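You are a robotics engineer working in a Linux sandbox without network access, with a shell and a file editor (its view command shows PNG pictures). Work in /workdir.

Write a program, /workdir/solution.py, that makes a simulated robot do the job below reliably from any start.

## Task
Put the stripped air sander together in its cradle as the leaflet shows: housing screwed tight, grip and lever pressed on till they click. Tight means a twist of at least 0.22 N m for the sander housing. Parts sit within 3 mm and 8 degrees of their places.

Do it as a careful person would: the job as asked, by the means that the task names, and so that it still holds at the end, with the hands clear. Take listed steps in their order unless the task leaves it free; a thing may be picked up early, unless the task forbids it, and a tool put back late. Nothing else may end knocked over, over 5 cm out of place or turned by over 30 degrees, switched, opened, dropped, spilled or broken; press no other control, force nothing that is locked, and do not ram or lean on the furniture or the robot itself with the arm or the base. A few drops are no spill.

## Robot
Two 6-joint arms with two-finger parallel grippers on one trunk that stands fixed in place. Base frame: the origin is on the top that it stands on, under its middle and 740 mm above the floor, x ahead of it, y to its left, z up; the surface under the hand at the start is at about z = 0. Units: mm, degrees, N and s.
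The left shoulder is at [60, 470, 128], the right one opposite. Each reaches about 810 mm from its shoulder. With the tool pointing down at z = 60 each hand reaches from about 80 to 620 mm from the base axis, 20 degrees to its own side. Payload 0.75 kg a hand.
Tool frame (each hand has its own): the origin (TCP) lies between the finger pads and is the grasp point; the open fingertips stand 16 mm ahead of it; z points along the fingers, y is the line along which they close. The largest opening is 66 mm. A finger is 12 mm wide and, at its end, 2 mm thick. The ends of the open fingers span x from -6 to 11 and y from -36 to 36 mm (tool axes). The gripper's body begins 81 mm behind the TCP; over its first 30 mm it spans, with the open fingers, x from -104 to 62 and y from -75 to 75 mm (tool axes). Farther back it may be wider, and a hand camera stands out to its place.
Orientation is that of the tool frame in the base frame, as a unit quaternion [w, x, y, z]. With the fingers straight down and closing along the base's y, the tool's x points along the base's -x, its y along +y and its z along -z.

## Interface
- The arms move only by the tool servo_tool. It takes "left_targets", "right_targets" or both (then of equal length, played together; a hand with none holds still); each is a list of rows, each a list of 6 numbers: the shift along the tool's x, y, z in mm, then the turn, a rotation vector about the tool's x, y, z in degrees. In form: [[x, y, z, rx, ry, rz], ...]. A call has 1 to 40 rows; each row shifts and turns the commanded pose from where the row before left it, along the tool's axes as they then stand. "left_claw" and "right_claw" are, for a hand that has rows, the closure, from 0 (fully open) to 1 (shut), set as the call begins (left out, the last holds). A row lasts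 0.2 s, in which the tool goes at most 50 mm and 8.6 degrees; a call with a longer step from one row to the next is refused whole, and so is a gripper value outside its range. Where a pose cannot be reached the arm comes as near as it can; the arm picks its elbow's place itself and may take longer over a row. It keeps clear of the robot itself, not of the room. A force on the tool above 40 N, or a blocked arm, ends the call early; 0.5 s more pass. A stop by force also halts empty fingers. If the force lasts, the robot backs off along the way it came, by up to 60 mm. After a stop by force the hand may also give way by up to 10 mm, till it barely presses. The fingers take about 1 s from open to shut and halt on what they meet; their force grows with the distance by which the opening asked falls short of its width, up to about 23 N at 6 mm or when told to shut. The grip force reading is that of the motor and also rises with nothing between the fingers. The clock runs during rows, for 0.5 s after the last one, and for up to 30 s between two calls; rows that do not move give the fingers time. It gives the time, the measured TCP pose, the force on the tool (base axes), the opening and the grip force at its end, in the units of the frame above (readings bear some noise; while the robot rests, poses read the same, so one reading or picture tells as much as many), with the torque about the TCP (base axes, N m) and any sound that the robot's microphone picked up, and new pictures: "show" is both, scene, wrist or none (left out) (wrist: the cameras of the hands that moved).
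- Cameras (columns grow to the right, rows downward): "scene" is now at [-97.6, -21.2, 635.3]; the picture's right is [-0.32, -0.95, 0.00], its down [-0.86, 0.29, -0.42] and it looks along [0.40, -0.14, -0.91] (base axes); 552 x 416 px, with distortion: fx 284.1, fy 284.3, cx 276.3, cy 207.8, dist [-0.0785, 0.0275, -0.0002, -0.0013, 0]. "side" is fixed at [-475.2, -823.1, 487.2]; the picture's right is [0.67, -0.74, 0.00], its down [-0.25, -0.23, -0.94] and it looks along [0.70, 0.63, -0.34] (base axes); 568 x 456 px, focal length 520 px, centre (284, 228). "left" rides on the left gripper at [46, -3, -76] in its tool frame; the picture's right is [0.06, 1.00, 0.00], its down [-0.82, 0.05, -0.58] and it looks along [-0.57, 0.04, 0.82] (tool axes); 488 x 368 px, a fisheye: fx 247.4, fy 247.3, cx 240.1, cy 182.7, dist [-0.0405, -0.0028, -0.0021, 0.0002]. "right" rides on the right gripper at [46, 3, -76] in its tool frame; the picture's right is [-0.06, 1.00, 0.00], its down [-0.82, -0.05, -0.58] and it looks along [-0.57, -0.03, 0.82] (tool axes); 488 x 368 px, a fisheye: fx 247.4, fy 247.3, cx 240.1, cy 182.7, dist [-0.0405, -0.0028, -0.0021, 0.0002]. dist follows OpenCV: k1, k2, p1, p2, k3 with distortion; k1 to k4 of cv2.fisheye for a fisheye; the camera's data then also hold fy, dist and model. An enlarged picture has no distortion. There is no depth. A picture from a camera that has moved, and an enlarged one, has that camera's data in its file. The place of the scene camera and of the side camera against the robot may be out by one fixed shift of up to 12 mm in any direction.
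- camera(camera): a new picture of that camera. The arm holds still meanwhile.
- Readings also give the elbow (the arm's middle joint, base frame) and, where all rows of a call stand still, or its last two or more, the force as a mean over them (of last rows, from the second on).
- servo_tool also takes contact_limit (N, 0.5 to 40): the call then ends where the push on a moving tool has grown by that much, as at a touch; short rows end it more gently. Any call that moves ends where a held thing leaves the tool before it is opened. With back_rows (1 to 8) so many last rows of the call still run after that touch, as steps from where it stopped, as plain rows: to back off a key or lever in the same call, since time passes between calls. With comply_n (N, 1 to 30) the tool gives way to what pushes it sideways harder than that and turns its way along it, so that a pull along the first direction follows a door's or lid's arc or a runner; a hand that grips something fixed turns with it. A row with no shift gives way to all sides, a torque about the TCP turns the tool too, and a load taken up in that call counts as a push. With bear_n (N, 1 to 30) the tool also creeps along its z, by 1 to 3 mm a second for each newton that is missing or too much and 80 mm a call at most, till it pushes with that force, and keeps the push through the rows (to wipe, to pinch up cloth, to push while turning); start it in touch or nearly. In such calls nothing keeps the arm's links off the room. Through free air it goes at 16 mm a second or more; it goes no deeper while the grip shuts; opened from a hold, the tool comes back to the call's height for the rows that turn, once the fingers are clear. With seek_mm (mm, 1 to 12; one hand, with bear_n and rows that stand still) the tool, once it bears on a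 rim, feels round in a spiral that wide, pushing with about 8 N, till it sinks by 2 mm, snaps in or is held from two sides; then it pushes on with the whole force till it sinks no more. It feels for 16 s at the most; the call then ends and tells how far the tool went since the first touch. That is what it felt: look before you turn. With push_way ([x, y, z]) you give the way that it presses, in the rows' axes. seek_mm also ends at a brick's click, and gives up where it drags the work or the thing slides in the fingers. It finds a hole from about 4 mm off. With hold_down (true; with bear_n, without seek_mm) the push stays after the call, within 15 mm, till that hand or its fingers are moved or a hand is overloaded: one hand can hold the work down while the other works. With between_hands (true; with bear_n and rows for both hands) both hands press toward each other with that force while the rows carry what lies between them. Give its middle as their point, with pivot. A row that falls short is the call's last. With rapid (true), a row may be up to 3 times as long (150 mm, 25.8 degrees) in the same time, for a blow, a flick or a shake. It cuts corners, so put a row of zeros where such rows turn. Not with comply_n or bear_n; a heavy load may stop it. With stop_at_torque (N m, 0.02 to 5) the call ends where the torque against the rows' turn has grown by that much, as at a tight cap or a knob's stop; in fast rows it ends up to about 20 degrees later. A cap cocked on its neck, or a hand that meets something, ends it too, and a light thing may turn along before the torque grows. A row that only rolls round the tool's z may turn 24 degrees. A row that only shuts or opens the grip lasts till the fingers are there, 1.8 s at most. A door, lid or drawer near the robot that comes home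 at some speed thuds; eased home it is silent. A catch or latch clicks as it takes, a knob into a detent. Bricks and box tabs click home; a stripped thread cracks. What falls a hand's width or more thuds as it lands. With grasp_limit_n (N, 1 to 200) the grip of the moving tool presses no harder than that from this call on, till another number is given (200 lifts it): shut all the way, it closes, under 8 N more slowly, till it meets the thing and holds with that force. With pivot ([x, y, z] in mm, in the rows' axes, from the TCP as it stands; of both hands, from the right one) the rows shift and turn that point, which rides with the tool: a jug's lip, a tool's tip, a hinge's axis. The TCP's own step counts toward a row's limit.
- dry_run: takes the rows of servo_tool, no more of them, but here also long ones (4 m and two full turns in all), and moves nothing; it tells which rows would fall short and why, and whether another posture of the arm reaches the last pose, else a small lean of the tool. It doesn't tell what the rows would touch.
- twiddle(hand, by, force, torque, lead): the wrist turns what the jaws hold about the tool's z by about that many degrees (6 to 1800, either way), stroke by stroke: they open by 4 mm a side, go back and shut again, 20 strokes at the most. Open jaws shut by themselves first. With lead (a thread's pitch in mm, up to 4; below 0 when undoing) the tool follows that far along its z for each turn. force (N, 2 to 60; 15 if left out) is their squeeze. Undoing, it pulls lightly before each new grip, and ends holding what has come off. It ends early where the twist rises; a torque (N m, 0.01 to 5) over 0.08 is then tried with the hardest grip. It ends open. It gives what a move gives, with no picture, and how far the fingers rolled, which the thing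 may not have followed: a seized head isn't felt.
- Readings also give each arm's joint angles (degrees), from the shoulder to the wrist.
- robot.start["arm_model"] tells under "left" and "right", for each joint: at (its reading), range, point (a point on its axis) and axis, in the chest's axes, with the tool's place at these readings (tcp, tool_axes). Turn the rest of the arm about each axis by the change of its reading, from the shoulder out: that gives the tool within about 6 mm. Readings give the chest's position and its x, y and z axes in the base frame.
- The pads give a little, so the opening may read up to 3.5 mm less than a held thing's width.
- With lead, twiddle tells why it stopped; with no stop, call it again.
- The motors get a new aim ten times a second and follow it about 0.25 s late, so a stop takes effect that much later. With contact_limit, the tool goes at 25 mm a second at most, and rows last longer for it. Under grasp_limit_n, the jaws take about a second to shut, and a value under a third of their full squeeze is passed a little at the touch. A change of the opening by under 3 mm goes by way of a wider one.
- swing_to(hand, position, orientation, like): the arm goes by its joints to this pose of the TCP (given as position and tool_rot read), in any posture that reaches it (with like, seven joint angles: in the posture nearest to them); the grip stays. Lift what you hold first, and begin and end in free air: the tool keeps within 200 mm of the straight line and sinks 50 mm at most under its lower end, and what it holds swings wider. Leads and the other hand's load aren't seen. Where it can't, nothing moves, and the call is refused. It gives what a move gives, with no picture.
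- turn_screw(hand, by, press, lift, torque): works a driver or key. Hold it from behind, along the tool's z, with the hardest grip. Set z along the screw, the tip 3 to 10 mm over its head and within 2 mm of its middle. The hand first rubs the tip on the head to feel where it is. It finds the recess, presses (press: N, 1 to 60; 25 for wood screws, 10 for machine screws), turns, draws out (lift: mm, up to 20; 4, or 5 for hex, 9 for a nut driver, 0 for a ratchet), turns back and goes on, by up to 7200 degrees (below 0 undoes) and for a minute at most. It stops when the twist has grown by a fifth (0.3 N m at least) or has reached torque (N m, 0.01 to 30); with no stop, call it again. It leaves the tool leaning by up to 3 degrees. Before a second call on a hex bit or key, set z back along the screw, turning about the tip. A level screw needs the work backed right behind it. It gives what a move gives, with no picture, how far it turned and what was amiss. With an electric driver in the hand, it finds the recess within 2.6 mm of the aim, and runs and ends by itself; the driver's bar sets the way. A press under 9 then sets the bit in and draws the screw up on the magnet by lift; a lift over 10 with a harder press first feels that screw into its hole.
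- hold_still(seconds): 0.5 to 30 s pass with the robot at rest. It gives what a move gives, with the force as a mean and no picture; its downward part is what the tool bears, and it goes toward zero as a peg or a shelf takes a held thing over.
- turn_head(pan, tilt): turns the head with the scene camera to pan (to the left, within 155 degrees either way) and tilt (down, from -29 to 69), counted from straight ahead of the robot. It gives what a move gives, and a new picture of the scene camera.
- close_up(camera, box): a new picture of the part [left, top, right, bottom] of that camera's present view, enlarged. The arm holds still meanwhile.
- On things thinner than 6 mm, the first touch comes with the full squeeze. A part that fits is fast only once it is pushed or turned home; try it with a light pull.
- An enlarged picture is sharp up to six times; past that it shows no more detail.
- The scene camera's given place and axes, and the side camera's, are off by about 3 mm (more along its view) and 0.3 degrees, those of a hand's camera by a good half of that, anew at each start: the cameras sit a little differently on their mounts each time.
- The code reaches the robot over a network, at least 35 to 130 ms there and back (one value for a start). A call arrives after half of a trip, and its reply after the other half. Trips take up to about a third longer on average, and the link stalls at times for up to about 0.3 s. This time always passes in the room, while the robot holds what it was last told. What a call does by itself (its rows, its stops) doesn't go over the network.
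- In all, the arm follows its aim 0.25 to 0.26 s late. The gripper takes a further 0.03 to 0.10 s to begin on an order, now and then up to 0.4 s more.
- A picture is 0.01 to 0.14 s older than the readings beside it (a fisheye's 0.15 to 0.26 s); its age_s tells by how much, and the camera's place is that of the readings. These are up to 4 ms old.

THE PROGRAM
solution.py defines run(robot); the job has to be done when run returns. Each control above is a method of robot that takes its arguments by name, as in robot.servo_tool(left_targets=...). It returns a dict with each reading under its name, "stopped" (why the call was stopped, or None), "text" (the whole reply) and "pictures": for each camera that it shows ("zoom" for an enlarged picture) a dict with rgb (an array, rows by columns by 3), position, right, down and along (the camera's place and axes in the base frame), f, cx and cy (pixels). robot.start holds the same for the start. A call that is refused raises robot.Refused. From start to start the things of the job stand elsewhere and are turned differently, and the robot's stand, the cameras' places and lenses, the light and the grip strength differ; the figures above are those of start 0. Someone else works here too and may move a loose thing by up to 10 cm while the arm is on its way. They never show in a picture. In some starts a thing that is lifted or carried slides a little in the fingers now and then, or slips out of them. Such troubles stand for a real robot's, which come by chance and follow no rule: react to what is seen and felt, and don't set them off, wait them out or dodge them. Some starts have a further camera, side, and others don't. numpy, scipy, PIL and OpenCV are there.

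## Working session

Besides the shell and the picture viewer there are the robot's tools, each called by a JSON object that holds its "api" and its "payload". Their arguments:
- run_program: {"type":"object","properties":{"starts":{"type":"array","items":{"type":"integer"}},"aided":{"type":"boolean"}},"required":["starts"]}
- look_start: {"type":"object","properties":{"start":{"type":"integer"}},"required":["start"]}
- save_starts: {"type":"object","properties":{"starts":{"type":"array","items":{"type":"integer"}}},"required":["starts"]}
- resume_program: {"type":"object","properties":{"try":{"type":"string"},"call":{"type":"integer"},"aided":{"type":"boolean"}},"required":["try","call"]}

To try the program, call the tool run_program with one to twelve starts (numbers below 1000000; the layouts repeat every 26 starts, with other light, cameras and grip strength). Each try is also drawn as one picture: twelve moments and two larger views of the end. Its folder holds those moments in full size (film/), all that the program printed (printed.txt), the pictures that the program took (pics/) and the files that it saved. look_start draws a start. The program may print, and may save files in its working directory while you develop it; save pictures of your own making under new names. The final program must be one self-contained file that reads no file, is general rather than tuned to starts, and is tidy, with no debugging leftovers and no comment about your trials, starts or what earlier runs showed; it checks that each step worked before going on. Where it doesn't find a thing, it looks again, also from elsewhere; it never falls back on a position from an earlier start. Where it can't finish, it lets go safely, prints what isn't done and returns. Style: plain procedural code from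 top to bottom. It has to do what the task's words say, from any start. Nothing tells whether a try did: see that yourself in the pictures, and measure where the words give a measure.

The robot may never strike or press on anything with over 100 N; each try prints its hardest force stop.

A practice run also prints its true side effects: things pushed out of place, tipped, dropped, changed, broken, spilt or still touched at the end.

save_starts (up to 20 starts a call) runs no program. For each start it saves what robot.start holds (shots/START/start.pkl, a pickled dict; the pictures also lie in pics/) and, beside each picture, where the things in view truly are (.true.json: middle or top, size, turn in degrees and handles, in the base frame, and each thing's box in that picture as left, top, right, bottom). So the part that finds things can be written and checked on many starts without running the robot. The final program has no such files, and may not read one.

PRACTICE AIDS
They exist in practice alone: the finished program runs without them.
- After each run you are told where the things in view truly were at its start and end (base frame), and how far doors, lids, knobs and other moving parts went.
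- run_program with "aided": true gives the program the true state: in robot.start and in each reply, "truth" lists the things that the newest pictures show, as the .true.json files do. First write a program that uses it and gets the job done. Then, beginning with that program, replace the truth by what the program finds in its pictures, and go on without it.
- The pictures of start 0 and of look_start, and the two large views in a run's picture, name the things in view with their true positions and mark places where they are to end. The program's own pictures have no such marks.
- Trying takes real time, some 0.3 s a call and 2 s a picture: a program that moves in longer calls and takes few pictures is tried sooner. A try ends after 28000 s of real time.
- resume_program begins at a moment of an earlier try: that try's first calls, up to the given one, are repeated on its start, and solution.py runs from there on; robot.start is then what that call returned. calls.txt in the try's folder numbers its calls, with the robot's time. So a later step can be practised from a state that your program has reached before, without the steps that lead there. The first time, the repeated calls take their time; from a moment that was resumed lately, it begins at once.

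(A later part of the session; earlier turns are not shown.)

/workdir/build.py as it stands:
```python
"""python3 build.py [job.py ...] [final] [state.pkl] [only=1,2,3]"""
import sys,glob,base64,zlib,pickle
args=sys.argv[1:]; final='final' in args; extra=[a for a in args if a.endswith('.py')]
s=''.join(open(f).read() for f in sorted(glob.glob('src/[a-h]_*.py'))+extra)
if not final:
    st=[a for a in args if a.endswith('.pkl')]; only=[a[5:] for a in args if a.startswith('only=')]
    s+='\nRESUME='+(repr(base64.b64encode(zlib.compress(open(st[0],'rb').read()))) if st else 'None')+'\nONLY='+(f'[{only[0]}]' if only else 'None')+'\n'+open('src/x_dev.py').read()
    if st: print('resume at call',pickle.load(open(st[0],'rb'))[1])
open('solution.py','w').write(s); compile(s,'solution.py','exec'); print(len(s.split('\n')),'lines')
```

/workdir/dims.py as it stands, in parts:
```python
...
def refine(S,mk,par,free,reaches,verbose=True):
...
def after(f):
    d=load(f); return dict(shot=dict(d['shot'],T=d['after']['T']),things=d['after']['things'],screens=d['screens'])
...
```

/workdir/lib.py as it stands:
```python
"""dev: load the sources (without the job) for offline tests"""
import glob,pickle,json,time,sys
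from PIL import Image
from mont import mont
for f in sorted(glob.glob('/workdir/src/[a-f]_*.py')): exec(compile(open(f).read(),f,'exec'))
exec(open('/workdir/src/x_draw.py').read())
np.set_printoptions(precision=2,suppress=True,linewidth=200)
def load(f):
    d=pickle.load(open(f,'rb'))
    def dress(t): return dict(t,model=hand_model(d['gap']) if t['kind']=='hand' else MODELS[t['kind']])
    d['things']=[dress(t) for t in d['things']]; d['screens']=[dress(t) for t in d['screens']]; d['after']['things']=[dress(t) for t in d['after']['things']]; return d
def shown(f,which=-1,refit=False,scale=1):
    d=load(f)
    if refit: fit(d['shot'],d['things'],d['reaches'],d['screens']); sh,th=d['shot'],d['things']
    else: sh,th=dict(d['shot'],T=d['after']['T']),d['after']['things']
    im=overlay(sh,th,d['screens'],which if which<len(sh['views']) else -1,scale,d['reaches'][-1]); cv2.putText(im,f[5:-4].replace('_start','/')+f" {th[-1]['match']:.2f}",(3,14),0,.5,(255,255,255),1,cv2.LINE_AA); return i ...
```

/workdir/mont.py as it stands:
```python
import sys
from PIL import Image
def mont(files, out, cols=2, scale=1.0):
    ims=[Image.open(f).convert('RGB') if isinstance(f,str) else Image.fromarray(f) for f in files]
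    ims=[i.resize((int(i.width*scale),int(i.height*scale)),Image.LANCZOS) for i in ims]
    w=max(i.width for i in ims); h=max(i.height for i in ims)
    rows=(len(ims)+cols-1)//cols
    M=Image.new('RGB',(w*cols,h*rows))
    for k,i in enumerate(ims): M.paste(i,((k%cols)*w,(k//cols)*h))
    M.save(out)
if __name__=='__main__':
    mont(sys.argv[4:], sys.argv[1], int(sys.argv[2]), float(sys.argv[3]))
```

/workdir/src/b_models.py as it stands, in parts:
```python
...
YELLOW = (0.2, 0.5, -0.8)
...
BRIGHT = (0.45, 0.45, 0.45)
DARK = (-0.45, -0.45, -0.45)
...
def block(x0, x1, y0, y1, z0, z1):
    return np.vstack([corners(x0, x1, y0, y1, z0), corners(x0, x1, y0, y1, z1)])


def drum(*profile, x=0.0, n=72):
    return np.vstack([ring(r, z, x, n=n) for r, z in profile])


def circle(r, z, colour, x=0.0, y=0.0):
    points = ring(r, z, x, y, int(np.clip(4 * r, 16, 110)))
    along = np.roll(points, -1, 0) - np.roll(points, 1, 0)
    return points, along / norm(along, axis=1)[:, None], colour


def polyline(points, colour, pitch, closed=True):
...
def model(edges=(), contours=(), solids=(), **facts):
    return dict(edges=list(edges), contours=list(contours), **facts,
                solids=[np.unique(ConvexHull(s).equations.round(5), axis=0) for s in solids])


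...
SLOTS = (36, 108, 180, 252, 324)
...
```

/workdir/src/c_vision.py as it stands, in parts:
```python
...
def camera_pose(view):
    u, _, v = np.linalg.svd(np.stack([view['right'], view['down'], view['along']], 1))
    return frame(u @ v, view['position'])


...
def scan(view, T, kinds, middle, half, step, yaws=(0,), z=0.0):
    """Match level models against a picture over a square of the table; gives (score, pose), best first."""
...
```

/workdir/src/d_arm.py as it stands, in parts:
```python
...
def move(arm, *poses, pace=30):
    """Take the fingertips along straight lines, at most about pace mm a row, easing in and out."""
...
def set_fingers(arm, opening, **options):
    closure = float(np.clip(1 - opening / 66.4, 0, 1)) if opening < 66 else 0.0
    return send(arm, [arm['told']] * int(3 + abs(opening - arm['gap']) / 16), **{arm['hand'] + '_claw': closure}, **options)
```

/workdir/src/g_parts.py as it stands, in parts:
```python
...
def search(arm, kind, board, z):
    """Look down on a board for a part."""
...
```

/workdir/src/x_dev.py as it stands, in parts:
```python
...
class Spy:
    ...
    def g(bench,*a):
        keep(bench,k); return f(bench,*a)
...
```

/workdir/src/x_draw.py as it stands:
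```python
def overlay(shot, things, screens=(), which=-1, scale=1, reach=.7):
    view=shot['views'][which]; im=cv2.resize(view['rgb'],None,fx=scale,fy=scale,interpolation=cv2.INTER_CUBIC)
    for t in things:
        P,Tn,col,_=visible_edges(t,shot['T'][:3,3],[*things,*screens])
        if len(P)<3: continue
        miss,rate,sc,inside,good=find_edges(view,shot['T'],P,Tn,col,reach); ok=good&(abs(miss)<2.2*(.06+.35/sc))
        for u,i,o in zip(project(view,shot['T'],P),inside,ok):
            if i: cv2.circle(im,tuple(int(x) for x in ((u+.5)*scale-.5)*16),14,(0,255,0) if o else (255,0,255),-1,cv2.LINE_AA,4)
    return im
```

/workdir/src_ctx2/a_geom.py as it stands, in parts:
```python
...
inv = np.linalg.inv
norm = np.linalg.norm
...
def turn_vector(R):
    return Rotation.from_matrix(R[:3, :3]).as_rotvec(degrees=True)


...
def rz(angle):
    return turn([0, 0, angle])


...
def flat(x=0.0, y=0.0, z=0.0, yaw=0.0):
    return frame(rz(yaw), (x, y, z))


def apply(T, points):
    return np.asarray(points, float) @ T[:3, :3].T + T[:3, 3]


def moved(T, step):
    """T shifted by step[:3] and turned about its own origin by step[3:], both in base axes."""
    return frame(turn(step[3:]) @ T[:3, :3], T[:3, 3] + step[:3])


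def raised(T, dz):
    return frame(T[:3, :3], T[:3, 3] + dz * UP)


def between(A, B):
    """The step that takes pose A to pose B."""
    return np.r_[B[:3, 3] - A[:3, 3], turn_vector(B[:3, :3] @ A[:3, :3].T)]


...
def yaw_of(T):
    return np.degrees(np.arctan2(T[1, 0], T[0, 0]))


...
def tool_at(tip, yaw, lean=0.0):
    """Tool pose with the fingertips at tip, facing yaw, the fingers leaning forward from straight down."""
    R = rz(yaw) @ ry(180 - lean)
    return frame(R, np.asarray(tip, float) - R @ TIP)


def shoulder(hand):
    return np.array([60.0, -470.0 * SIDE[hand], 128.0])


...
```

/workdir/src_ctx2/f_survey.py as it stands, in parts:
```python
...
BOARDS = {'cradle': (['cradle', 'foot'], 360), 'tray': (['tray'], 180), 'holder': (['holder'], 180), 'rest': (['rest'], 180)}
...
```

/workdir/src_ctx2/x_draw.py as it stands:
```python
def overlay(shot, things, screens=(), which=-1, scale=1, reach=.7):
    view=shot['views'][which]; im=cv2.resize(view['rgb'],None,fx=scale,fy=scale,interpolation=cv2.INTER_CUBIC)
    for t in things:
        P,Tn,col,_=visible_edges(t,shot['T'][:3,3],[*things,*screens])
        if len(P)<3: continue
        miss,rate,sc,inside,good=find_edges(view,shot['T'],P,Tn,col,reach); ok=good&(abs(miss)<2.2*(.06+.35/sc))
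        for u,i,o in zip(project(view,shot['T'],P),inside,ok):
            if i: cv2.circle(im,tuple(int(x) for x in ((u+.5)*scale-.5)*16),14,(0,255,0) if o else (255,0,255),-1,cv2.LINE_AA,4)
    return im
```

View /workdir/tmp/a.png

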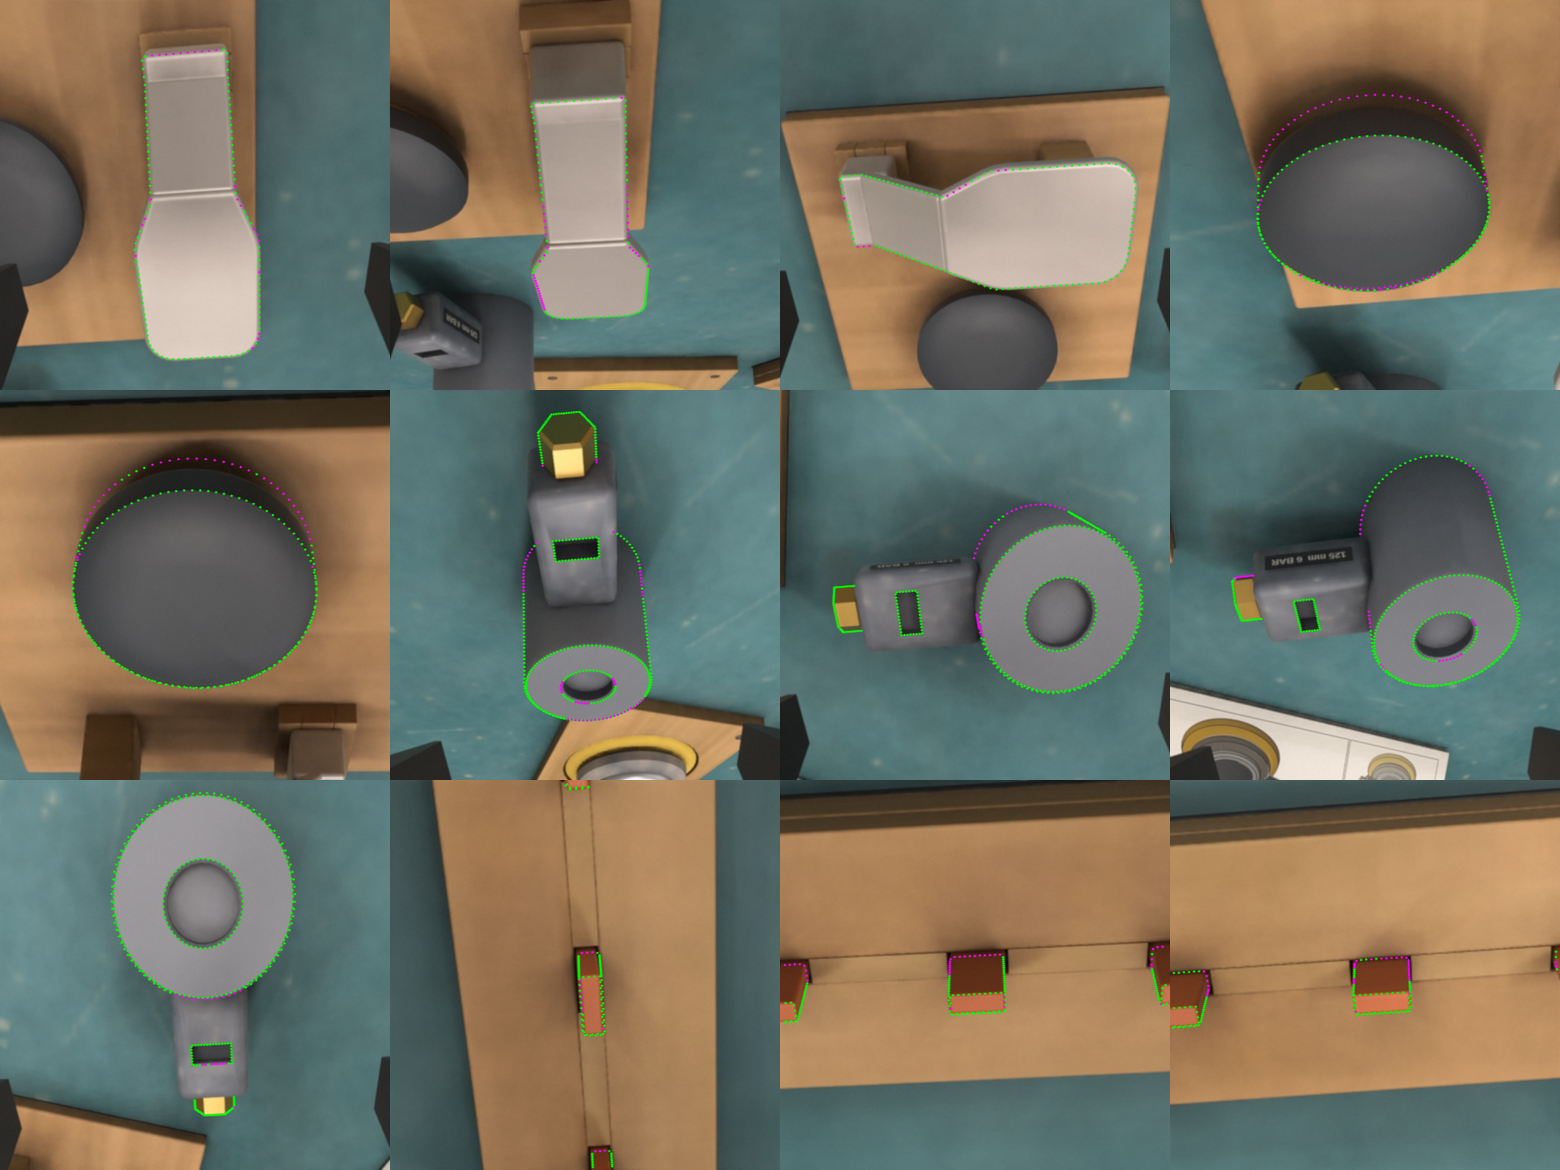

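```bash
cd /workdir && cat > t19.py <<'E'
from dims import *
def foot(p):
    return {'foot':model([circle(p['rp'],p['zp'],YELLOW),circle(p['rt'],p['zs'],BRIGHT),circle(.8,p['zpin'],BRIGHT,p['xp']),circle(p['rb'],p['zb'],None),
      polyline([[-88,-p['w'],p['zt']],[p['x1'],-p['w'],p['zt']],[p['x1'],p['w'],p['zt']],[-88,p['w'],p['zt']]],None,3,False)],solids=[drum((52, 12), (52, 24), (38, 36), (26, 47)), block(-88, -46, -11, 11, 16, 31),drum((5, 47), (5, 92), n=16), drum((2, 47), (2, 82), x=20.5, n=12)])}
S=[]
for f in sorted(glob.glob('runs/018_start*/f*_foot.pkl')):
    d=after(f); d['things'][1]['slack']=np.array([1,1,0,0,0,.7]); d['things'][0]['slack']=np.zeros(6); S.append(d)
par=refine(S,foot,dict(rp=61.55,zp=10.1,rt=3.8,zs=94,zpin=85,xp=20.5,rb=25.75,zb=48,w=11,zt=31,x1=-46),['rp','zp','rt','zs','zpin','xp','rb','zb','w','zt','x1'],(2,1.5,1,.7,.5,.5))
print([between(d['things'][0]['T'],d['things'][1]['T'])[[0,1,5]] for d in S])
ims=[overlay(d['shot'],d['things'],d['screens'],w) for d,w in ((S[0],1),(S[4],2),(S[6],2),(S[8],2))]
def rotor(p):
    E=[]
    for a in SLOTS:
        t=np.degrees(np.arcsin(p['w']/p['r'])); arc=[[p['r']*np.cos(u),p['r']*np.sin(u),22] for u in np.radians(np.linspace(t+2,72-t-2,8))]
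        E+=[polyline(apply(flat(yaw=a),arc),None,1.5,False)]
    for a in SLOTS:
        E+=[polyline(apply(flat(yaw=a),[[15.3,p['w'],22],[p['r0'],p['w'],22],[p['r0'],-p['w'],22],[15.3,-p['w'],22]]),DARK,1.2,False)]
    return {'rotor':model(E+[circle(p['rc'],22,DARK)],solids=[drum((16,0),(16,22))])}
S=[]
for f in glob.glob('runs/01[38]_start*/f*_rotor.pkl'):
    d=after(f); d['things']=[t for t in d['things'] if t['kind']=='rotor']; d['shot']['slack']=np.zeros(6); d['things'][0]['slack']=np.array([1,1,.5,.3,.3,2]); S.append(d)
par=refine(S,rotor,dict(r=15.9,w=2.3,r0=6.85,rc=5.85),['r','w','r0','rc'],(1,.7,.5,.4,.4)); print([round(d['things'][0]['match'],2) for d in S])
ims+=[overlay(d['shot'],d['things'],d['screens']) for d in S[:4]]
def cyl(p): return {'cylinder':model([circle(p['r'],22,None),circle(p['rb'],22,None,p['x']),circle(p['rh'],22,None,20.5)],[(drum((p['R'],p['z0']),(p['R'],21.7)),DARK)],[drum((25,0),(25,22))])}
S=[]
for f in glob.glob('runs/013_start*/f*_cylinder.pkl')+['runs/018_start3/f036_cylinder.pkl','runs/018_start3/f038_cylinder.pkl','runs/018_start3/f040_cylinder.pkl']:
    d=after(f); d['things']=[t for t in d['things'] if t['kind']=='cylinder']; d['shot']['slack']=np.zeros(6); d['things'][0]['slack']=np.array([1,1,.5,.3,.3,2]); S.append(d)
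par=refine(S,cyl,dict(r=24.8,rb=19.5,x=-2.5,rh=2.9,R=25,z0=.3),['r','rb','x','rh','R','z0'],(1,.7,.5,.4,.4)); print([round(d['things'][0]['match'],2) for d in S])
ims+=[overlay(d['shot'],d['things'],d['screens']) for d in S[2:]]
mont(ims,'tmp/a.png',4,.8)
E
python3 t19.py
```

```text
rp=61.64±0.12 zp=9.56±0.41 rt=3.78±0.04 zs=93.77±0.30 zpin=85.75±0.35 xp=20.77±0.13 rb=25.83±0.06 zb=46.75±0.35 w=10.01±5.00 zt=28.95±0.55 x1=-45.39±0.12
cradle0 1.00 +0.00 | foot0 0.95 +0.00 | foot1 0.93 -0.01 | foot2 0.84 -0.02 | foot3 0.76 -0.03 | foot4 0.97 +0.01
[array([-0.13, -0.01, -0.02]), array([ 0.03,  0.18, -0.01]), array([ 0.13, -0.07,  0.07]), array([ 0.11, -0.37,  0.03]), array([ 0.28, -0.37, -0.09]), array([-0.02, -0.08, -0.01]), array([-0.52,  0.65, -0.01]), array([-0.64,  0.53, -0.01]), array([-0.18, -0.04,  0.13]), array([ 0.09,  0.16, -0.1 ]), array([ 0.18, -0.05,  0.  ]), array([ 0.14, -0.25,  0.01]), array([ 0.25, -0.16, -0.01]), array([ 0.04,  0.05, -0.01]), array([-0.65,  0.78,  0.07]), array([-0.63,  0.73, -0.  ]), array([-0.81,  0.47, -0.11]), array([-0.74,  0.37, -0.  ]), array([-0.6 ,  0.75, -0.11]), array([-0.63,  0.72, -0.01])]Traceback (most recent call last):
  File "/workdir/t19.py", line 10, in <module>
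    ims=[overlay(d['shot'],d['things'],d['screens'],w) for d,w in ((S[0],1),(S[4],2),(S[6],2),(S[8],2))]
         ~~~~~~~^^^^^^^^^^^^^^^^^^^^^^^^^^^^^^^^^^^^^^
  File "<string>", line 2, in overlay
IndexError: list index out of range
```

View /workdir/tmp/a.png

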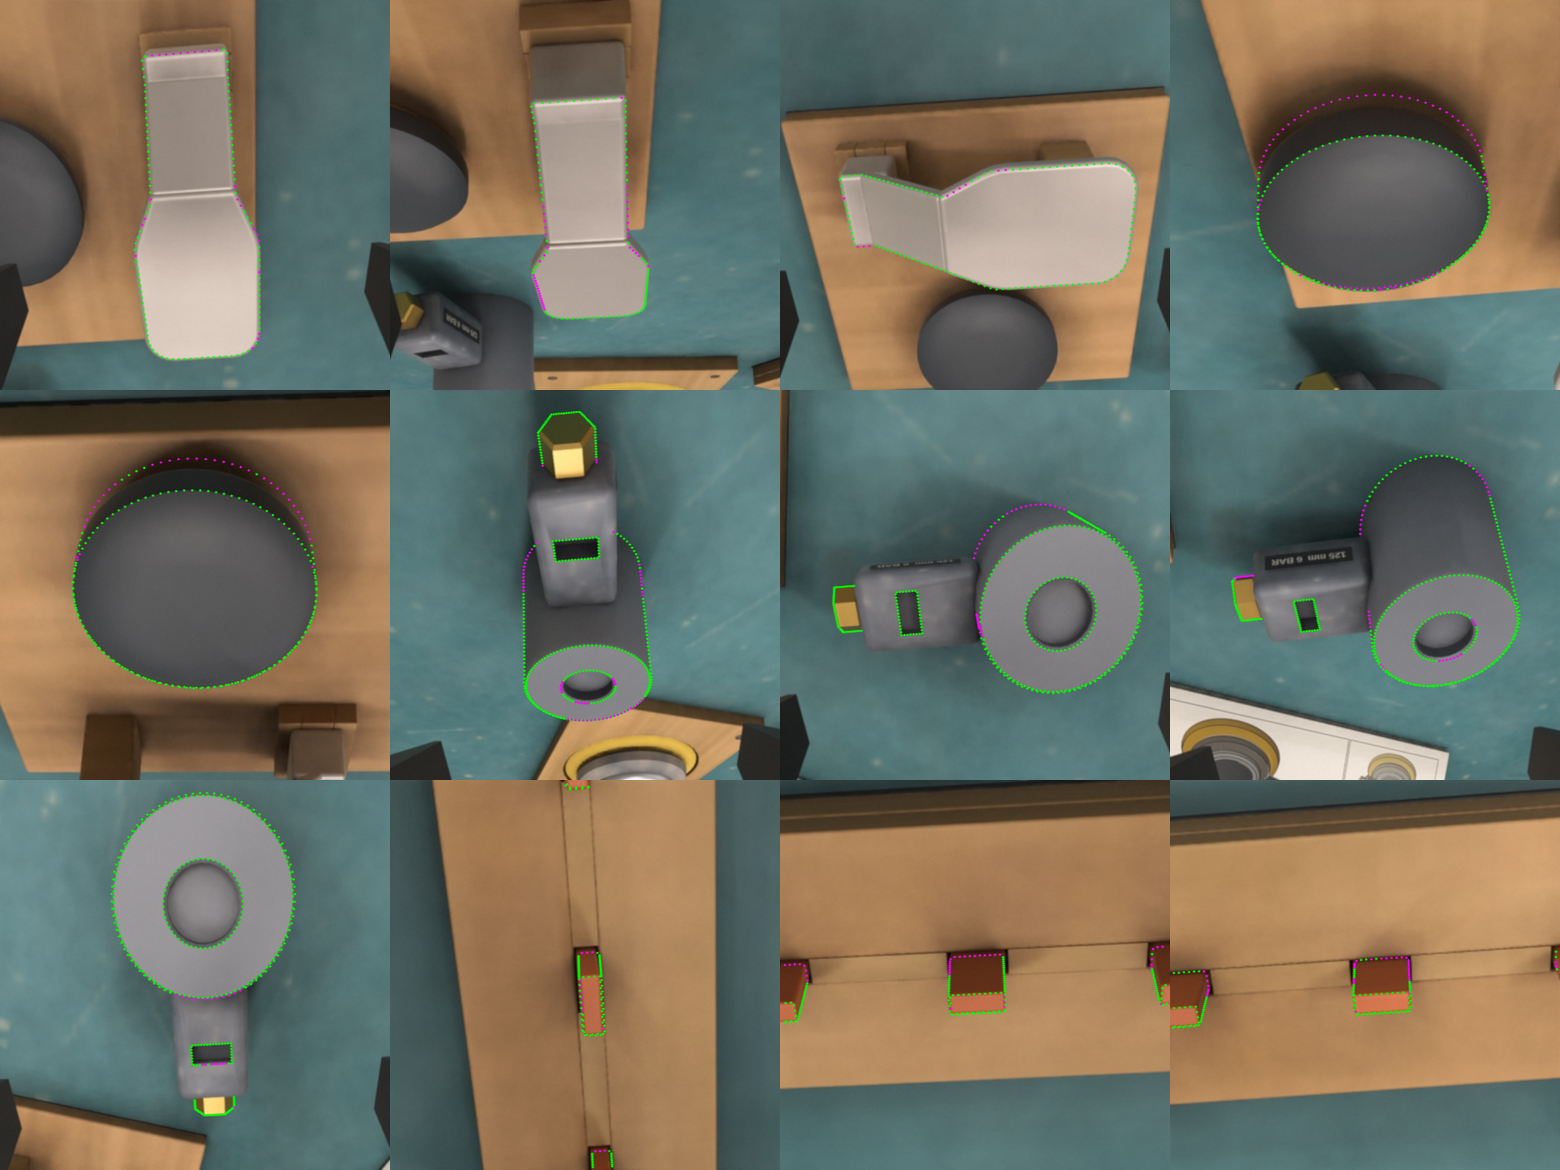

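```bash
cd /workdir && sed -i "s/((S\[0\],1),(S\[4\],2),(S\[6\],2),(S\[8\],2))/((S[-7],1),(S[-6],2),(S[-4],2),(S[-2],2))/; s/^print(\[between.*$//" t19.py && python3 t19.py
```

```text
rp=61.64±0.12 zp=9.56±0.41 rt=3.78±0.04 zs=93.77±0.30 zpin=85.75±0.35 xp=20.77±0.13 rb=25.83±0.06 zb=46.75±0.35 w=10.01±5.00 zt=28.95±0.55 x1=-45.39±0.12
cradle0 1.00 +0.00 | foot0 0.95 +0.00 | foot1 0.93 -0.01 | foot2 0.84 -0.02 | foot3 0.76 -0.03 | foot4 0.97 +0.01
r=15.96±0.05 w=2.45±0.02 r0=6.80±0.04 rc=5.78±0.04
rotor0 1.00 -0.01 | rotor1 1.00 +0.02 | rotor2 1.00 +0.02 | rotor3 1.00 -0.02 | rotor4 0.96 -0.01 | rotor5 0.81 -0.00 | rotor6 0.99 -0.02 | rotor7 0.78 +0.00 | rotor8 1.00 +0.00 | rotor9 0.79 -0.01 | rotor10 0.78 -0.01
[np.float64(0.9), np.float64(0.86), np.float64(0.8), np.float64(0.95), np.float64(0.87), np.float64(0.98)]
r=24.80±0.05 rb=19.54±0.04 x=-2.56±0.04 rh=2.64±0.08 R=24.96±0.05 z0=0.12±0.19
cylinder0 0.98 -0.00 | cylinder1 0.84 -0.00 | cylinder2 0.62 -0.02 | cylinder3 0.86 +0.00
[np.float64(0.92), np.float64(0.85), np.float64(0.91), np.float64(0.89), np.float64(0.85), np.float64(0.86)]
```

```bash
cd /workdir && python3 - <<'E'
import pickle
s=pickle.load(open('shots/0/start.pkl','rb'))
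print([j['range'] for j in s['arm_model']['right']['joints']] if 'joints' in s['arm_model']['right'] else s['arm_model']['right'])
E
cat > src/t_dry.py <<'E'
def probe(bench):
    arm=bench['right']; robot=bench['robot']; move(arm,tool_at([150,-280,150],70))
    first=True
    for az,facing_ in((73,94),(73,53),(45,70),(90,90)):
      for lean in(0,-10,-20,-30):
        out=[]
        for r in(100,115,130,145,160,180):
            T=tool_at(shoulder('right')*[1,1,0]+rz(az)@[r,0,26],facing_,lean); A=inv(arm['told'])@raised(T,60); B=inv(raised(T,60))@T
            rep=robot.r.dry_run(right_targets=[np.r_[X[:3,3],turn_vector(X)].tolist() for X in(A,B)])
            if first: print({k:v for k,v in rep.items() if k!='pictures'}); first=False
            out.append(rep['text'][:75].replace('\n',' '))
        print(az,facing_,lean,out)
STEPS=[('x',probe)]
E
python3 build.py src/t_dry.py runs/018_start0/state_0.pkl
```

```text
{'at': [12.19, -13.43, 0.0, 90.49, -0.09, 104.0, 12.13], 'range': [[-175.0, 175.0], [-104.0, 70.0], [0.0, 0.0], [2.0, 178.0], [-175.0, 175.0], [-105.0, 126.0], [-175.0, 175.0]], 'point': [[60.0, -470.0, -48.0], [60.0, -470.0, 0.0], [60.0, -470.0, 0.0], [48.5, -472.5, 305.7], [239.0, -431.3, 350.5], [334.3, -410.7, 372.9], [332.4, -411.3, 268.1]], 'axis': [[0.0, 0.0, 1.0], [-0.2112, 0.9774, 0.0], [0.0, 0.0, 0.0], [-0.2112, 0.9774, 0.0], [0.9526, 0.2058, 0.224], [-0.2108, 0.9775, -0.0015], [-0.0177, -0.0054, -0.9998]], 'slides': [False, False, False, False, False, False, False], 'tcp': [330.8, -411.8, 173.1], 'tool_axes': [[-0.9999, 0.0001, 0.0169], [0.0, 1.0, -0.0054], [-0.0169, -0.0054, -0.9998]]}
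resume at call 35
1010 lines
```

{"api": "resume_program", "payload": {"try": "runs/018_start0", "call": 35}}

```text
start 0: the program ran to its end; ended at 59 s after 97 calls; force stops 0; side effects: none; picture: runs/020_start0/film.png
truly, at the start (base frame, mm): ball bearing middle [185.0, 88.0, 22.0], turned -105.0 degrees; ball bearing middle [205.0, 165.0, 22.0], turned -105.0 degrees; bronze end plate middle [226.0, 242.0, 23.0], turned -75.0 degrees; motor cylinder middle [283.0, 145.0, 29.0], turned -80.0 degrees; slotted rotor middle [262.0, 67.0, 29.0], turned -95.0 degrees; bronze end plate middle [303.0, 222.0, 23.0], turned -145.0 degrees; rotor vane middle [94.0, -171.0, 21.0], turned -122.0 degrees; sander housing middle [336.0, -309.0, 32.0], turned -68.0 degrees; palm grip middle [340.0, -458.0, 24.0], turned -84.0 degrees; paddle lever middle [272.0, -464.0, 36.0], turned -84.0 degrees; lever rest middle [310.0, -461.0, 28.0], turned -84.0 degrees; leaflet middle [550.0, -410.0, 133.0], turned -100.0 degrees; sander foot middle [220.0, -87.0, 47.0], turned -90.0 degrees; vane holder middle [60.0, -225.0, 9.0], turned -122.0 degrees
truly, at the end (base frame, mm): ball bearing middle [185.0, 88.0, 22.0], turned -105.0 degrees; ball bearing middle [205.0, 165.0, 22.0], turned -105.0 degrees; bronze end plate middle [226.0, 242.0, 23.0], turned -75.0 degrees; motor cylinder middle [283.0, 145.0, 29.0], turned -80.0 degrees; slotted rotor middle [262.0, 67.0, 29.0], turned -95.0 degrees; bronze end plate middle [303.0, 222.0, 23.0], turned -145.0 degrees; rotor vane middle [60.0, -225.0, 21.0], turned -122.0 degrees; rotor vane middle [43.0, -252.0, 21.0], turned -122.0 degrees; rotor vane middle [26.0, -279.0, 21.0], turned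 -122.0 degrees; sander housing middle [336.0, -309.0, 32.0], turned -68.0 degrees; palm grip middle [340.0, -458.0, 24.0], turned -84.0 degrees; paddle lever middle [272.0, -464.0, 36.0], turned -84.0 degrees; vane holder middle [60.0, -225.0, 9.0], turned -122.0 degrees; motor parts board middle [244.0, 155.0, 9.0], turned -105.0 degrees; sander foot middle [220.0, -87.0, 47.0], turned -90.0 degrees; lever rest middle [310.0, -461.0, 28.0], turned -84.0 degrees
each']
73 53 -30 ["right hand would fall short: row 1, 2 (row 1: the arm would meet the robot'", "right hand would fall short: row 2 (row 2: the arm would meet the robot's b", 'every row is in reach', 'every row is in reach', 'every row is in reach', 'every row is in reach']
45 70 0 ["right hand would fall short: row 1, 2 (row 1: the arm would meet the robot'", "right hand would fall short: row 2 (row 2: the arm would meet the robot's b", "right hand would fall short: row 2 (row 2: the arm would meet the robot's b", 'every row is in reach', 'every row is in reach', 'every row is in reach']
45 70 -10 ["right hand would fall short: row 1, 2 (row 1: the arm would meet the robot'", "right hand would fall short: row 2 (row 2: the arm would meet the robot's b", 'every row is in reach', 'every row is in reach', 'every row is in reach', 'every row is in reach']
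45 70 -20 ["right hand would fall short: row 1, 2 (row 1: the arm would meet the robot'", "right hand would fall short: row 2 (row 2: the arm would meet the robot's b", 'every row is in reach', 'every row is in reach', 'every row is in reach', 'every row is in reach']
45 70 -30 ["right hand would fall short: row 1, 2 (row 1: the arm would meet the robot'", "right hand would fall short: row 2 (row 2: the arm would meet the robot's b", 'every row is in reach', 'every row is in reach', 'every row is in reach', 'every row is in reach']
90 90 0 ["right hand would fall short: row 1, 2 (row 1: the arm would meet the robot'", "right hand would fall short: row 1, 2 (row 1: the arm would meet the robot'", 'every row is in reach', 'every row is in reach', 'every row is in reach', 'every row is in reach']
90 90 -10 ["right hand would fall short: row 1, 2 (row 1: the arm would meet the robot'", "right hand would fall short: row 2 (row 2: the arm would meet the robot's b", 'every row is in reach', 'every row is in reach', 'every row is in reach', 'every row is in reach']
90 90 -20 ["right hand would fall short: row 1, 2 (row 1: the arm would meet the robot'", "right hand would fall short: row 2 (row 2: the arm would meet the robot's b", 'every row is in reach', 'every row is in reach', 'every row is in reach', 'every row is in reach']
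90 90 -30 ["right hand would fall short: row 1, 2 (row 1: the arm would meet the robot'", "right hand would fall short: row 2 (row 2: the arm would meet the robot's b", 'every row is in reach', 'every row is in reach', 'every row is in reach', 'every row is in reach']
real time 26 calls 36
```

```bash
cd /workdir && head -3 runs/020_start0/printed.txt | cut -c1-700; python3 - <<'E'
import ast,re
for l in open('/workdir/runs/020_start0/printed.txt'):
    m=re.match(r'(\d+ \d+ -?\d+) (\[.*\])',l)
    if m: print(m[1],['ok' if 'every' in t else t[29:38] for t in ast.literal_eval(m[2])])
E
cat > t20.py <<'E'
from lib import *
for k in range(13):
    s=pickle.load(open(f'shots/{k}/start.pkl','rb')); v=s['pictures']['scene']; out=[]
    for name in('holder','rest','tray','cradle'):
        kinds,period=BOARDS[name]; sc,g=scan(v,camera_pose(v),kinds,(250,-80),480,4,np.arange(0,period,4))[0]; out.append((name,g[:2,3].round(),round(yaw_of(g))))
        if name=='holder': near=min(norm(apply(g,[x,0,0])[:2]-[60,-470]) for x in(-64,64))
    print(k,round(near),*out)
E
python3 t20.py
```

```text
== step 0 at call 35 t 0
{'stopped': None, 'text': "right hand would fall short: row 1, 2 (row 1: the arm would meet the robot's body; short by 11.0 mm and 2.0 degrees; no clear posture reaches the last pose from here)", 'right hand would fall short': "row 1, 2 (row 1: the arm would meet the robot's body; short by 11.0 mm and 2.0 degrees; no clear posture reaches the last pose from here)"}
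73 94 0 ["right hand would fall short: row 1, 2 (row 1: the arm would meet the robot'", "right hand would fall short: row 1, 2 (row 1: the arm would meet the robot'", "right hand would fall short: row 2 (row 2: the arm would meet the robot's b", 'every row is in reach', 'every row is in reach', 'every row is in reach']
73 94 0 ['row 1, 2 ', 'row 1, 2 ', 'row 2 (ro', 'ok', 'ok', 'ok']
73 94 -10 ['row 1, 2 ', 'row 1, 2 ', 'row 2 (ro', 'ok', 'ok', 'ok']
73 94 -20 ['row 1, 2 ', 'row 1, 2 ', 'ok', 'ok', 'ok', 'ok']
73 94 -30 ['row 1, 2 ', 'row 1, 2 ', 'ok', 'ok', 'ok', 'ok']
73 53 0 ['row 2 (ro', 'row 2 (ro', 'row 2 (ro', 'ok', 'ok', 'ok']
73 53 -10 ['row 2 (ro', 'row 2 (ro', 'ok', 'ok', 'ok', 'ok']
73 53 -20 ['row 1, 2 ', 'row 2 (ro', 'ok', 'ok', 'ok', 'ok']
73 53 -30 ['row 1, 2 ', 'row 2 (ro', 'ok', 'ok', 'ok', 'ok']
45 70 0 ['row 1, 2 ', 'row 2 (ro', 'row 2 (ro', 'ok', 'ok', 'ok']
45 70 -10 ['row 1, 2 ', 'row 2 (ro', 'ok', 'ok', 'ok', 'ok']
45 70 -20 ['row 1, 2 ', 'row 2 (ro', 'ok', 'ok', 'ok', 'ok']
45 70 -30 ['row 1, 2 ', 'row 2 (ro', 'ok', 'ok', 'ok', 'ok']
90 90 0 ['row 1, 2 ', 'row 1, 2 ', 'ok', 'ok', 'ok', 'ok']
90 90 -10 ['row 1, 2 ', 'row 2 (ro', 'ok', 'ok', 'ok', 'ok']
90 90 -20 ['row 1, 2 ', 'row 2 (ro', 'ok', 'ok', 'ok', 'ok']
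90 90 -30 ['row 1, 2 ', 'row 2 (ro', 'ok', 'ok', 'ok', 'ok']
0 201 ('holder', array([  54., -220.]), 56) ('rest', array([ 302., -456.]), 96) ('tray', array([234., 148.]), 76) ('cradle', array([ 210., -100.]), -88)
1 120 ('holder', array([  90., -292.]), 96) ('rest', array([ 274., -480.]), 92) ('tray', array([294., 160.]), 104) ('cradle', array([ 266., -100.]), -88)
2 166 ('holder', array([ 194., -296.]), 80) ('rest', array([ 366., -448.]), 104) ('tray', array([290., 168.]), 80) ('cradle', array([ 262., -104.]), -88)
3 284 ('holder', array([ 122., -132.]), 60) ('rest', array([ 282., -452.]), 108) ('tray', array([298., 184.]), 84) ('cradle', array([274., -56.]), -92)
4 179 ('holder', array([ 158., -252.]), 84) ('rest', array([ 242., -456.]), 56) ('tray', array([298., 224.]), 100) ('cradle', array([258., -48.]), -88)
5 210 ('holder', array([ 242., -272.]), 68) ('rest', array([ 262., -452.]), 84) ('tray', array([298., 176.]), 68) ('cradle', array([218., -96.]), -88)
6 188 ('holder', array([ 110., -224.]), 88) ('rest', array([ 294., -464.]), 72) ('tray', array([298., 236.]), 88) ('cradle', array([270., -52.]), -88)
7 243 ('holder', array([ 134., -188.]), 112) ('rest', array([ 290., -448.]), 116) ('tray', array([302., 216.]), 88) ('cradle', array([262., -60.]), -88)
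8 184 ('holder', array([  90., -224.]), 80) ('rest', array([ 302., -480.]), 104) ('tray', array([150., 192.]), 104) ('cradle', array([214., -92.]), -88)
9 263 ('holder', array([ 118., -164.]), 116) ('rest', array([ 266., -424.]), 92) ('tray', array([222., 216.]), 104) ('cradle', array([270., -56.]), -88)
10 240 ('holder', array([ 158., -188.]), 92) ('rest', array([ 346., -428.]), 100) ('tray', array([238., 224.]), 72) ('cradle', array([262., -44.]), -88)
11 123 ('holder', array([ 130., -300.]), 52) ('rest', array([ 358., -476.]), 92) ('tray', array([310., 152.]), 84) ('cradle', array([ 262., -104.]), -88)
12 275 ('holder', array([  90., -136.]), 68) ('rest', array([ 278., -424.]), 88) ('tray', array([194., 192.]), 96) ('cradle', array([262., -52.]), -88)
```

```bash
cd /workdir && cat > src/t_dry.py <<'E'
import re
def probe(bench):
    arm=bench['right']; robot=bench['robot']; move(arm,tool_at([150,-280,150],70)); set_fingers(arm,12); az=73
    for roll in(0,20,-20,90,-90,160,-160):
      move(arm,tool_at([130,-280,150],az+roll))
      for lean in((-45,-30,-15,0) if abs(roll)<30 else (0,20,-20) if abs(roll)==90 else (0,15,30,45)):
        out=[]
        for r in(100,108,116,124,132):
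            T=tool_at(shoulder('right')*[1,1,0]+rz(az)@[r,0,26],az+roll,lean); U=moved(T,np.r_[rz(az)@[40,0,50],0,0,0]); V=raised(T,20)
            rep=robot.r.dry_run(right_targets=[np.r_[X[:3,3],turn_vector(X)].tolist() for X in(inv(arm['told'])@U,inv(U)@V,inv(V)@T)]); t=rep['text']
            m=re.search(r'short: row ([\d, ]+).*?: (.*?); short by ([\d.]+) mm and ([\d.]+)',t)
            out.append('ok' if 'every' in t else f'{m[1]}{m[2][-4:]} {m[3]}/{m[4]}' if m else t)
        print(roll,lean,out)
    print('-'*1500)
STEPS=[('x',probe)]
E
python3 build.py src/t_dry.py runs/018_start0/state_0.pkl
```

```text
resume at call 35
1012 lines
```

{"api": "resume_program", "payload": {"try": "runs/018_start0", "call": 35}}

```text
start 0: the program ran to its end; ended at 109 s after 141 calls; force stops 0; side effects: none; picture: runs/021_start0/film.png
truly, at the start (base frame, mm): ball bearing middle [185.0, 88.0, 22.0], turned -105.0 degrees; ball bearing middle [205.0, 165.0, 22.0], turned -105.0 degrees; bronze end plate middle [226.0, 242.0, 23.0], turned -75.0 degrees; motor cylinder middle [283.0, 145.0, 29.0], turned -80.0 degrees; slotted rotor middle [262.0, 67.0, 29.0], turned -95.0 degrees; bronze end plate middle [303.0, 222.0, 23.0], turned -145.0 degrees; rotor vane middle [94.0, -171.0, 21.0], turned -122.0 degrees; sander housing middle [336.0, -309.0, 32.0], turned -68.0 degrees; palm grip middle [340.0, -458.0, 24.0], turned -84.0 degrees; paddle lever middle [272.0, -464.0, 36.0], turned -84.0 degrees; lever rest middle [310.0, -461.0, 28.0], turned -84.0 degrees; leaflet middle [550.0, -410.0, 133.0], turned -100.0 degrees; sander foot middle [220.0, -87.0, 47.0], turned -90.0 degrees; vane holder middle [60.0, -225.0, 9.0], turned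 -122.0 degrees
truly, at the end (base frame, mm): ball bearing middle [185.0, 88.0, 22.0], turned -105.0 degrees; ball bearing middle [205.0, 165.0, 22.0], turned -105.0 degrees; bronze end plate middle [226.0, 242.0, 23.0], turned -75.0 degrees; motor cylinder middle [283.0, 145.0, 29.0], turned -80.0 degrees; slotted rotor middle [262.0, 67.0, 29.0], turned -95.0 degrees; bronze end plate middle [303.0, 222.0, 23.0], turned -145.0 degrees; rotor vane middle [94.0, -171.0, 21.0], turned -122.0 degrees; rotor vane middle [77.0, -198.0, 21.0], turned -122.0 degrees; rotor vane middle [60.0, -225.0, 21.0], turned -122.0 degrees; rotor vane middle [43.0, -252.0, 21.0], turned -122.0 degrees; rotor vane middle [26.0, -279.0, 21.0], turned -122.0 degrees; sander housing middle [336.0, -309.0, 32.0], turned -68.0 degrees; palm grip middle [340.0, -458.0, 24.0], turned -84.0 degrees; paddle lever middle [272.0, -464.0, 36.0], turned -84.0 degrees; vane holder middle [60.0, -225.0, 9.0], turned -122.0 degrees; motor parts board middle [244.0, 155.0, 9.0], turned -105.0 degrees
0', '2, 3 body 8.0/0.0', '3 body 20.0/0.0']
-90 20 ['2, 3 body 31.0/0.0', '2, 3 body 23.0/0.0', '2, 3 body 16.0/0.0', '2, 3 body 9.0/0.0', '3 body 21.0/0.0']
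-90 -20 ['2, 3 body 32.0/0.0', '2, 3 body 26.0/0.0', '2, 3 body 18.0/0.0', '2, 3 body 11.0/0.0', '2, 3 body 4.0/0.0']
160 0 ['2, 3 body 29.0/0.0', '2, 3 body 23.0/0.0', '2, 3 body 17.0/0.0', '2, 3 body 10.0/0.0', '2, 3 body 4.0/0.0']
160 15 ['2, 3 body 24.0/0.0', '2, 3 body 16.0/0.0', '2, 3 body 8.0/0.0', '3 body 20.0/0.0', 'ok']
160 30 ['2, 3 body 18.0/0.0', '2, 3 body 8.0/0.0', 'ok', 'ok', 'ok']
160 45 ['2, 3 body 17.0/0.0', '2, 3 body 6.0/0.0', 'ok', 'ok', 'ok']
-160 0 ['2, 3 body 28.0/0.0', '2, 3 body 23.0/0.0', '2, 3 body 15.0/0.0', '2, 3 body 9.0/0.0', '3 body 20.0/0.0']
-160 15 ['2, 3 body 23.0/0.0', '2, 3 body 14.0/0.0', '2, 3 body 6.0/0.0', '3 body 11.0/0.0', 'ok']
-160 30 ['2, 3 body 13.0/0.0', '3 body 20.0/0.0', 'ok', 'ok', 'ok']
-160 45 ['2, 3 body 11.0/0.0', '3 body 17.0/0.0', 'ok', 'ok', 'ok']
------------------------------------------------------------------------------------------------------------------------------------------------------------------------------------------------------------------------------------------------------------------------------------------------------------------------------------------------------------------------------------------------------------------------------------------------------------------------------------------------------------------------------------------------------------------------------------------------------------------------------------------------------------------------------------------------------------------------------------------------------------------------------------------------------------------------------------------------------------------------------------------------------------------------------------------------------------------------------------------------------------------------------------------------------------------------------------------------------------------------------------------------------------------------------------------------------------------------------------------------------------------------------------------------------------------------------------------------------------------------------------------------------------------------------------------------------------------------------------------------------------------------------------------------------------
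real time 74 calls 46
```

```bash
cd /workdir && grep -v '^--' runs/021_start0/printed.txt | cut -c1-200; python3 - <<'E'
from PIL import Image
Image.open('/workdir/shots/1/pics/000_scene.png').crop((270,130,552,380)).resize((846,750),Image.LANCZOS).save('/workdir/tmp/a.png')
E
```

```text
== step 0 at call 35 t 0
0 -45 ['2, 3 body 14.0/0.0', '2, 3 body 4.0/0.0', 'ok', 'ok', 'ok']
0 -30 ['2, 3 body 14.0/0.0', '2, 3 body 4.0/0.0', 'ok', 'ok', 'ok']
0 -15 ['2, 3 body 14.0/0.0', '2, 3 body 5.0/0.0', 'ok', 'ok', 'ok']
0 0 ['2, 3 body 22.0/0.0', '2, 3 body 14.0/0.0', '2, 3 body 6.0/0.0', '3 body 7.0/0.0', 'ok']
20 -45 ['2, 3 body 10.0/0.0', '3 body 12.0/0.0', 'ok', 'ok', 'ok']
20 -30 ['2, 3 body 10.0/0.0', 'ok', 'ok', 'ok', 'ok']
20 -15 ['2, 3 body 17.0/0.0', '2, 3 body 10.0/0.0', '3 body 16.0/0.0', 'ok', 'ok']
20 0 ['2, 3 body 25.0/0.0', '2, 3 body 18.0/0.0', '2, 3 body 10.0/0.0', '3 body 22.0/0.0', '3 body 9.0/0.0']
-20 -45 ['2, 3 body 17.0/0.0', '2, 3 body 6.0/0.0', 'ok', 'ok', 'ok']
-20 -30 ['2, 3 body 16.0/0.0', '2, 3 body 5.0/0.0', 'ok', 'ok', 'ok']
-20 -15 ['2, 3 body 20.0/0.0', '2, 3 body 13.0/0.0', '2, 3 body 3.0/0.0', 'ok', 'ok']
-20 0 ['2, 3 body 26.0/0.0', '2, 3 body 19.0/0.0', '2, 3 body 12.0/0.0', '2, 3 body 4.0/0.0', '3 body 9.0/0.0']
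90 0 ['2, 3 body 27.0/0.0', '2, 3 body 22.0/0.0', '2, 3 body 14.0/0.0', '2, 3 body 6.0/0.0', '3 body 19.0/0.0']
90 20 ['2, 3 body 31.0/0.0', '2, 3 body 25.0/0.0', '2, 3 body 17.0/0.0', '2, 3 body 10.0/0.0', '2, 3 body 4.0/0.0']
90 -20 ['2, 3 body 32.0/0.0', '2, 3 body 25.0/0.0', '2, 3 body 17.0/0.0', '2, 3 body 10.0/0.0', '3 body 19.0/0.0']
-90 0 ['2, 3 body 28.0/0.0', '2, 3 body 22.0/0.0', '2, 3 body 16.0/0.0', '2, 3 body 8.0/0.0', '3 body 20.0/0.0']
-90 20 ['2, 3 body 31.0/0.0', '2, 3 body 23.0/0.0', '2, 3 body 16.0/0.0', '2, 3 body 9.0/0.0', '3 body 21.0/0.0']
-90 -20 ['2, 3 body 32.0/0.0', '2, 3 body 26.0/0.0', '2, 3 body 18.0/0.0', '2, 3 body 11.0/0.0', '2, 3 body 4.0/0.0']
160 0 ['2, 3 body 29.0/0.0', '2, 3 body 23.0/0.0', '2, 3 body 17.0/0.0', '2, 3 body 10.0/0.0', '2, 3 body 4.0/0.0']
160 15 ['2, 3 body 24.0/0.0', '2, 3 body 16.0/0.0', '2, 3 body 8.0/0.0', '3 body 20.0/0.0', 'ok']
160 30 ['2, 3 body 18.0/0.0', '2, 3 body 8.0/0.0', 'ok', 'ok', 'ok']
160 45 ['2, 3 body 17.0/0.0', '2, 3 body 6.0/0.0', 'ok', 'ok', 'ok']
-160 0 ['2, 3 body 28.0/0.0', '2, 3 body 23.0/0.0', '2, 3 body 15.0/0.0', '2, 3 body 9.0/0.0', '3 body 20.0/0.0']
-160 15 ['2, 3 body 23.0/0.0', '2, 3 body 14.0/0.0', '2, 3 body 6.0/0.0', '3 body 11.0/0.0', 'ok']
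-160 30 ['2, 3 body 13.0/0.0', '3 body 20.0/0.0', 'ok', 'ok', 'ok']
-160 45 ['2, 3 body 11.0/0.0', '3 body 17.0/0.0', 'ok', 'ok', 'ok']
real time 74 calls 46
```

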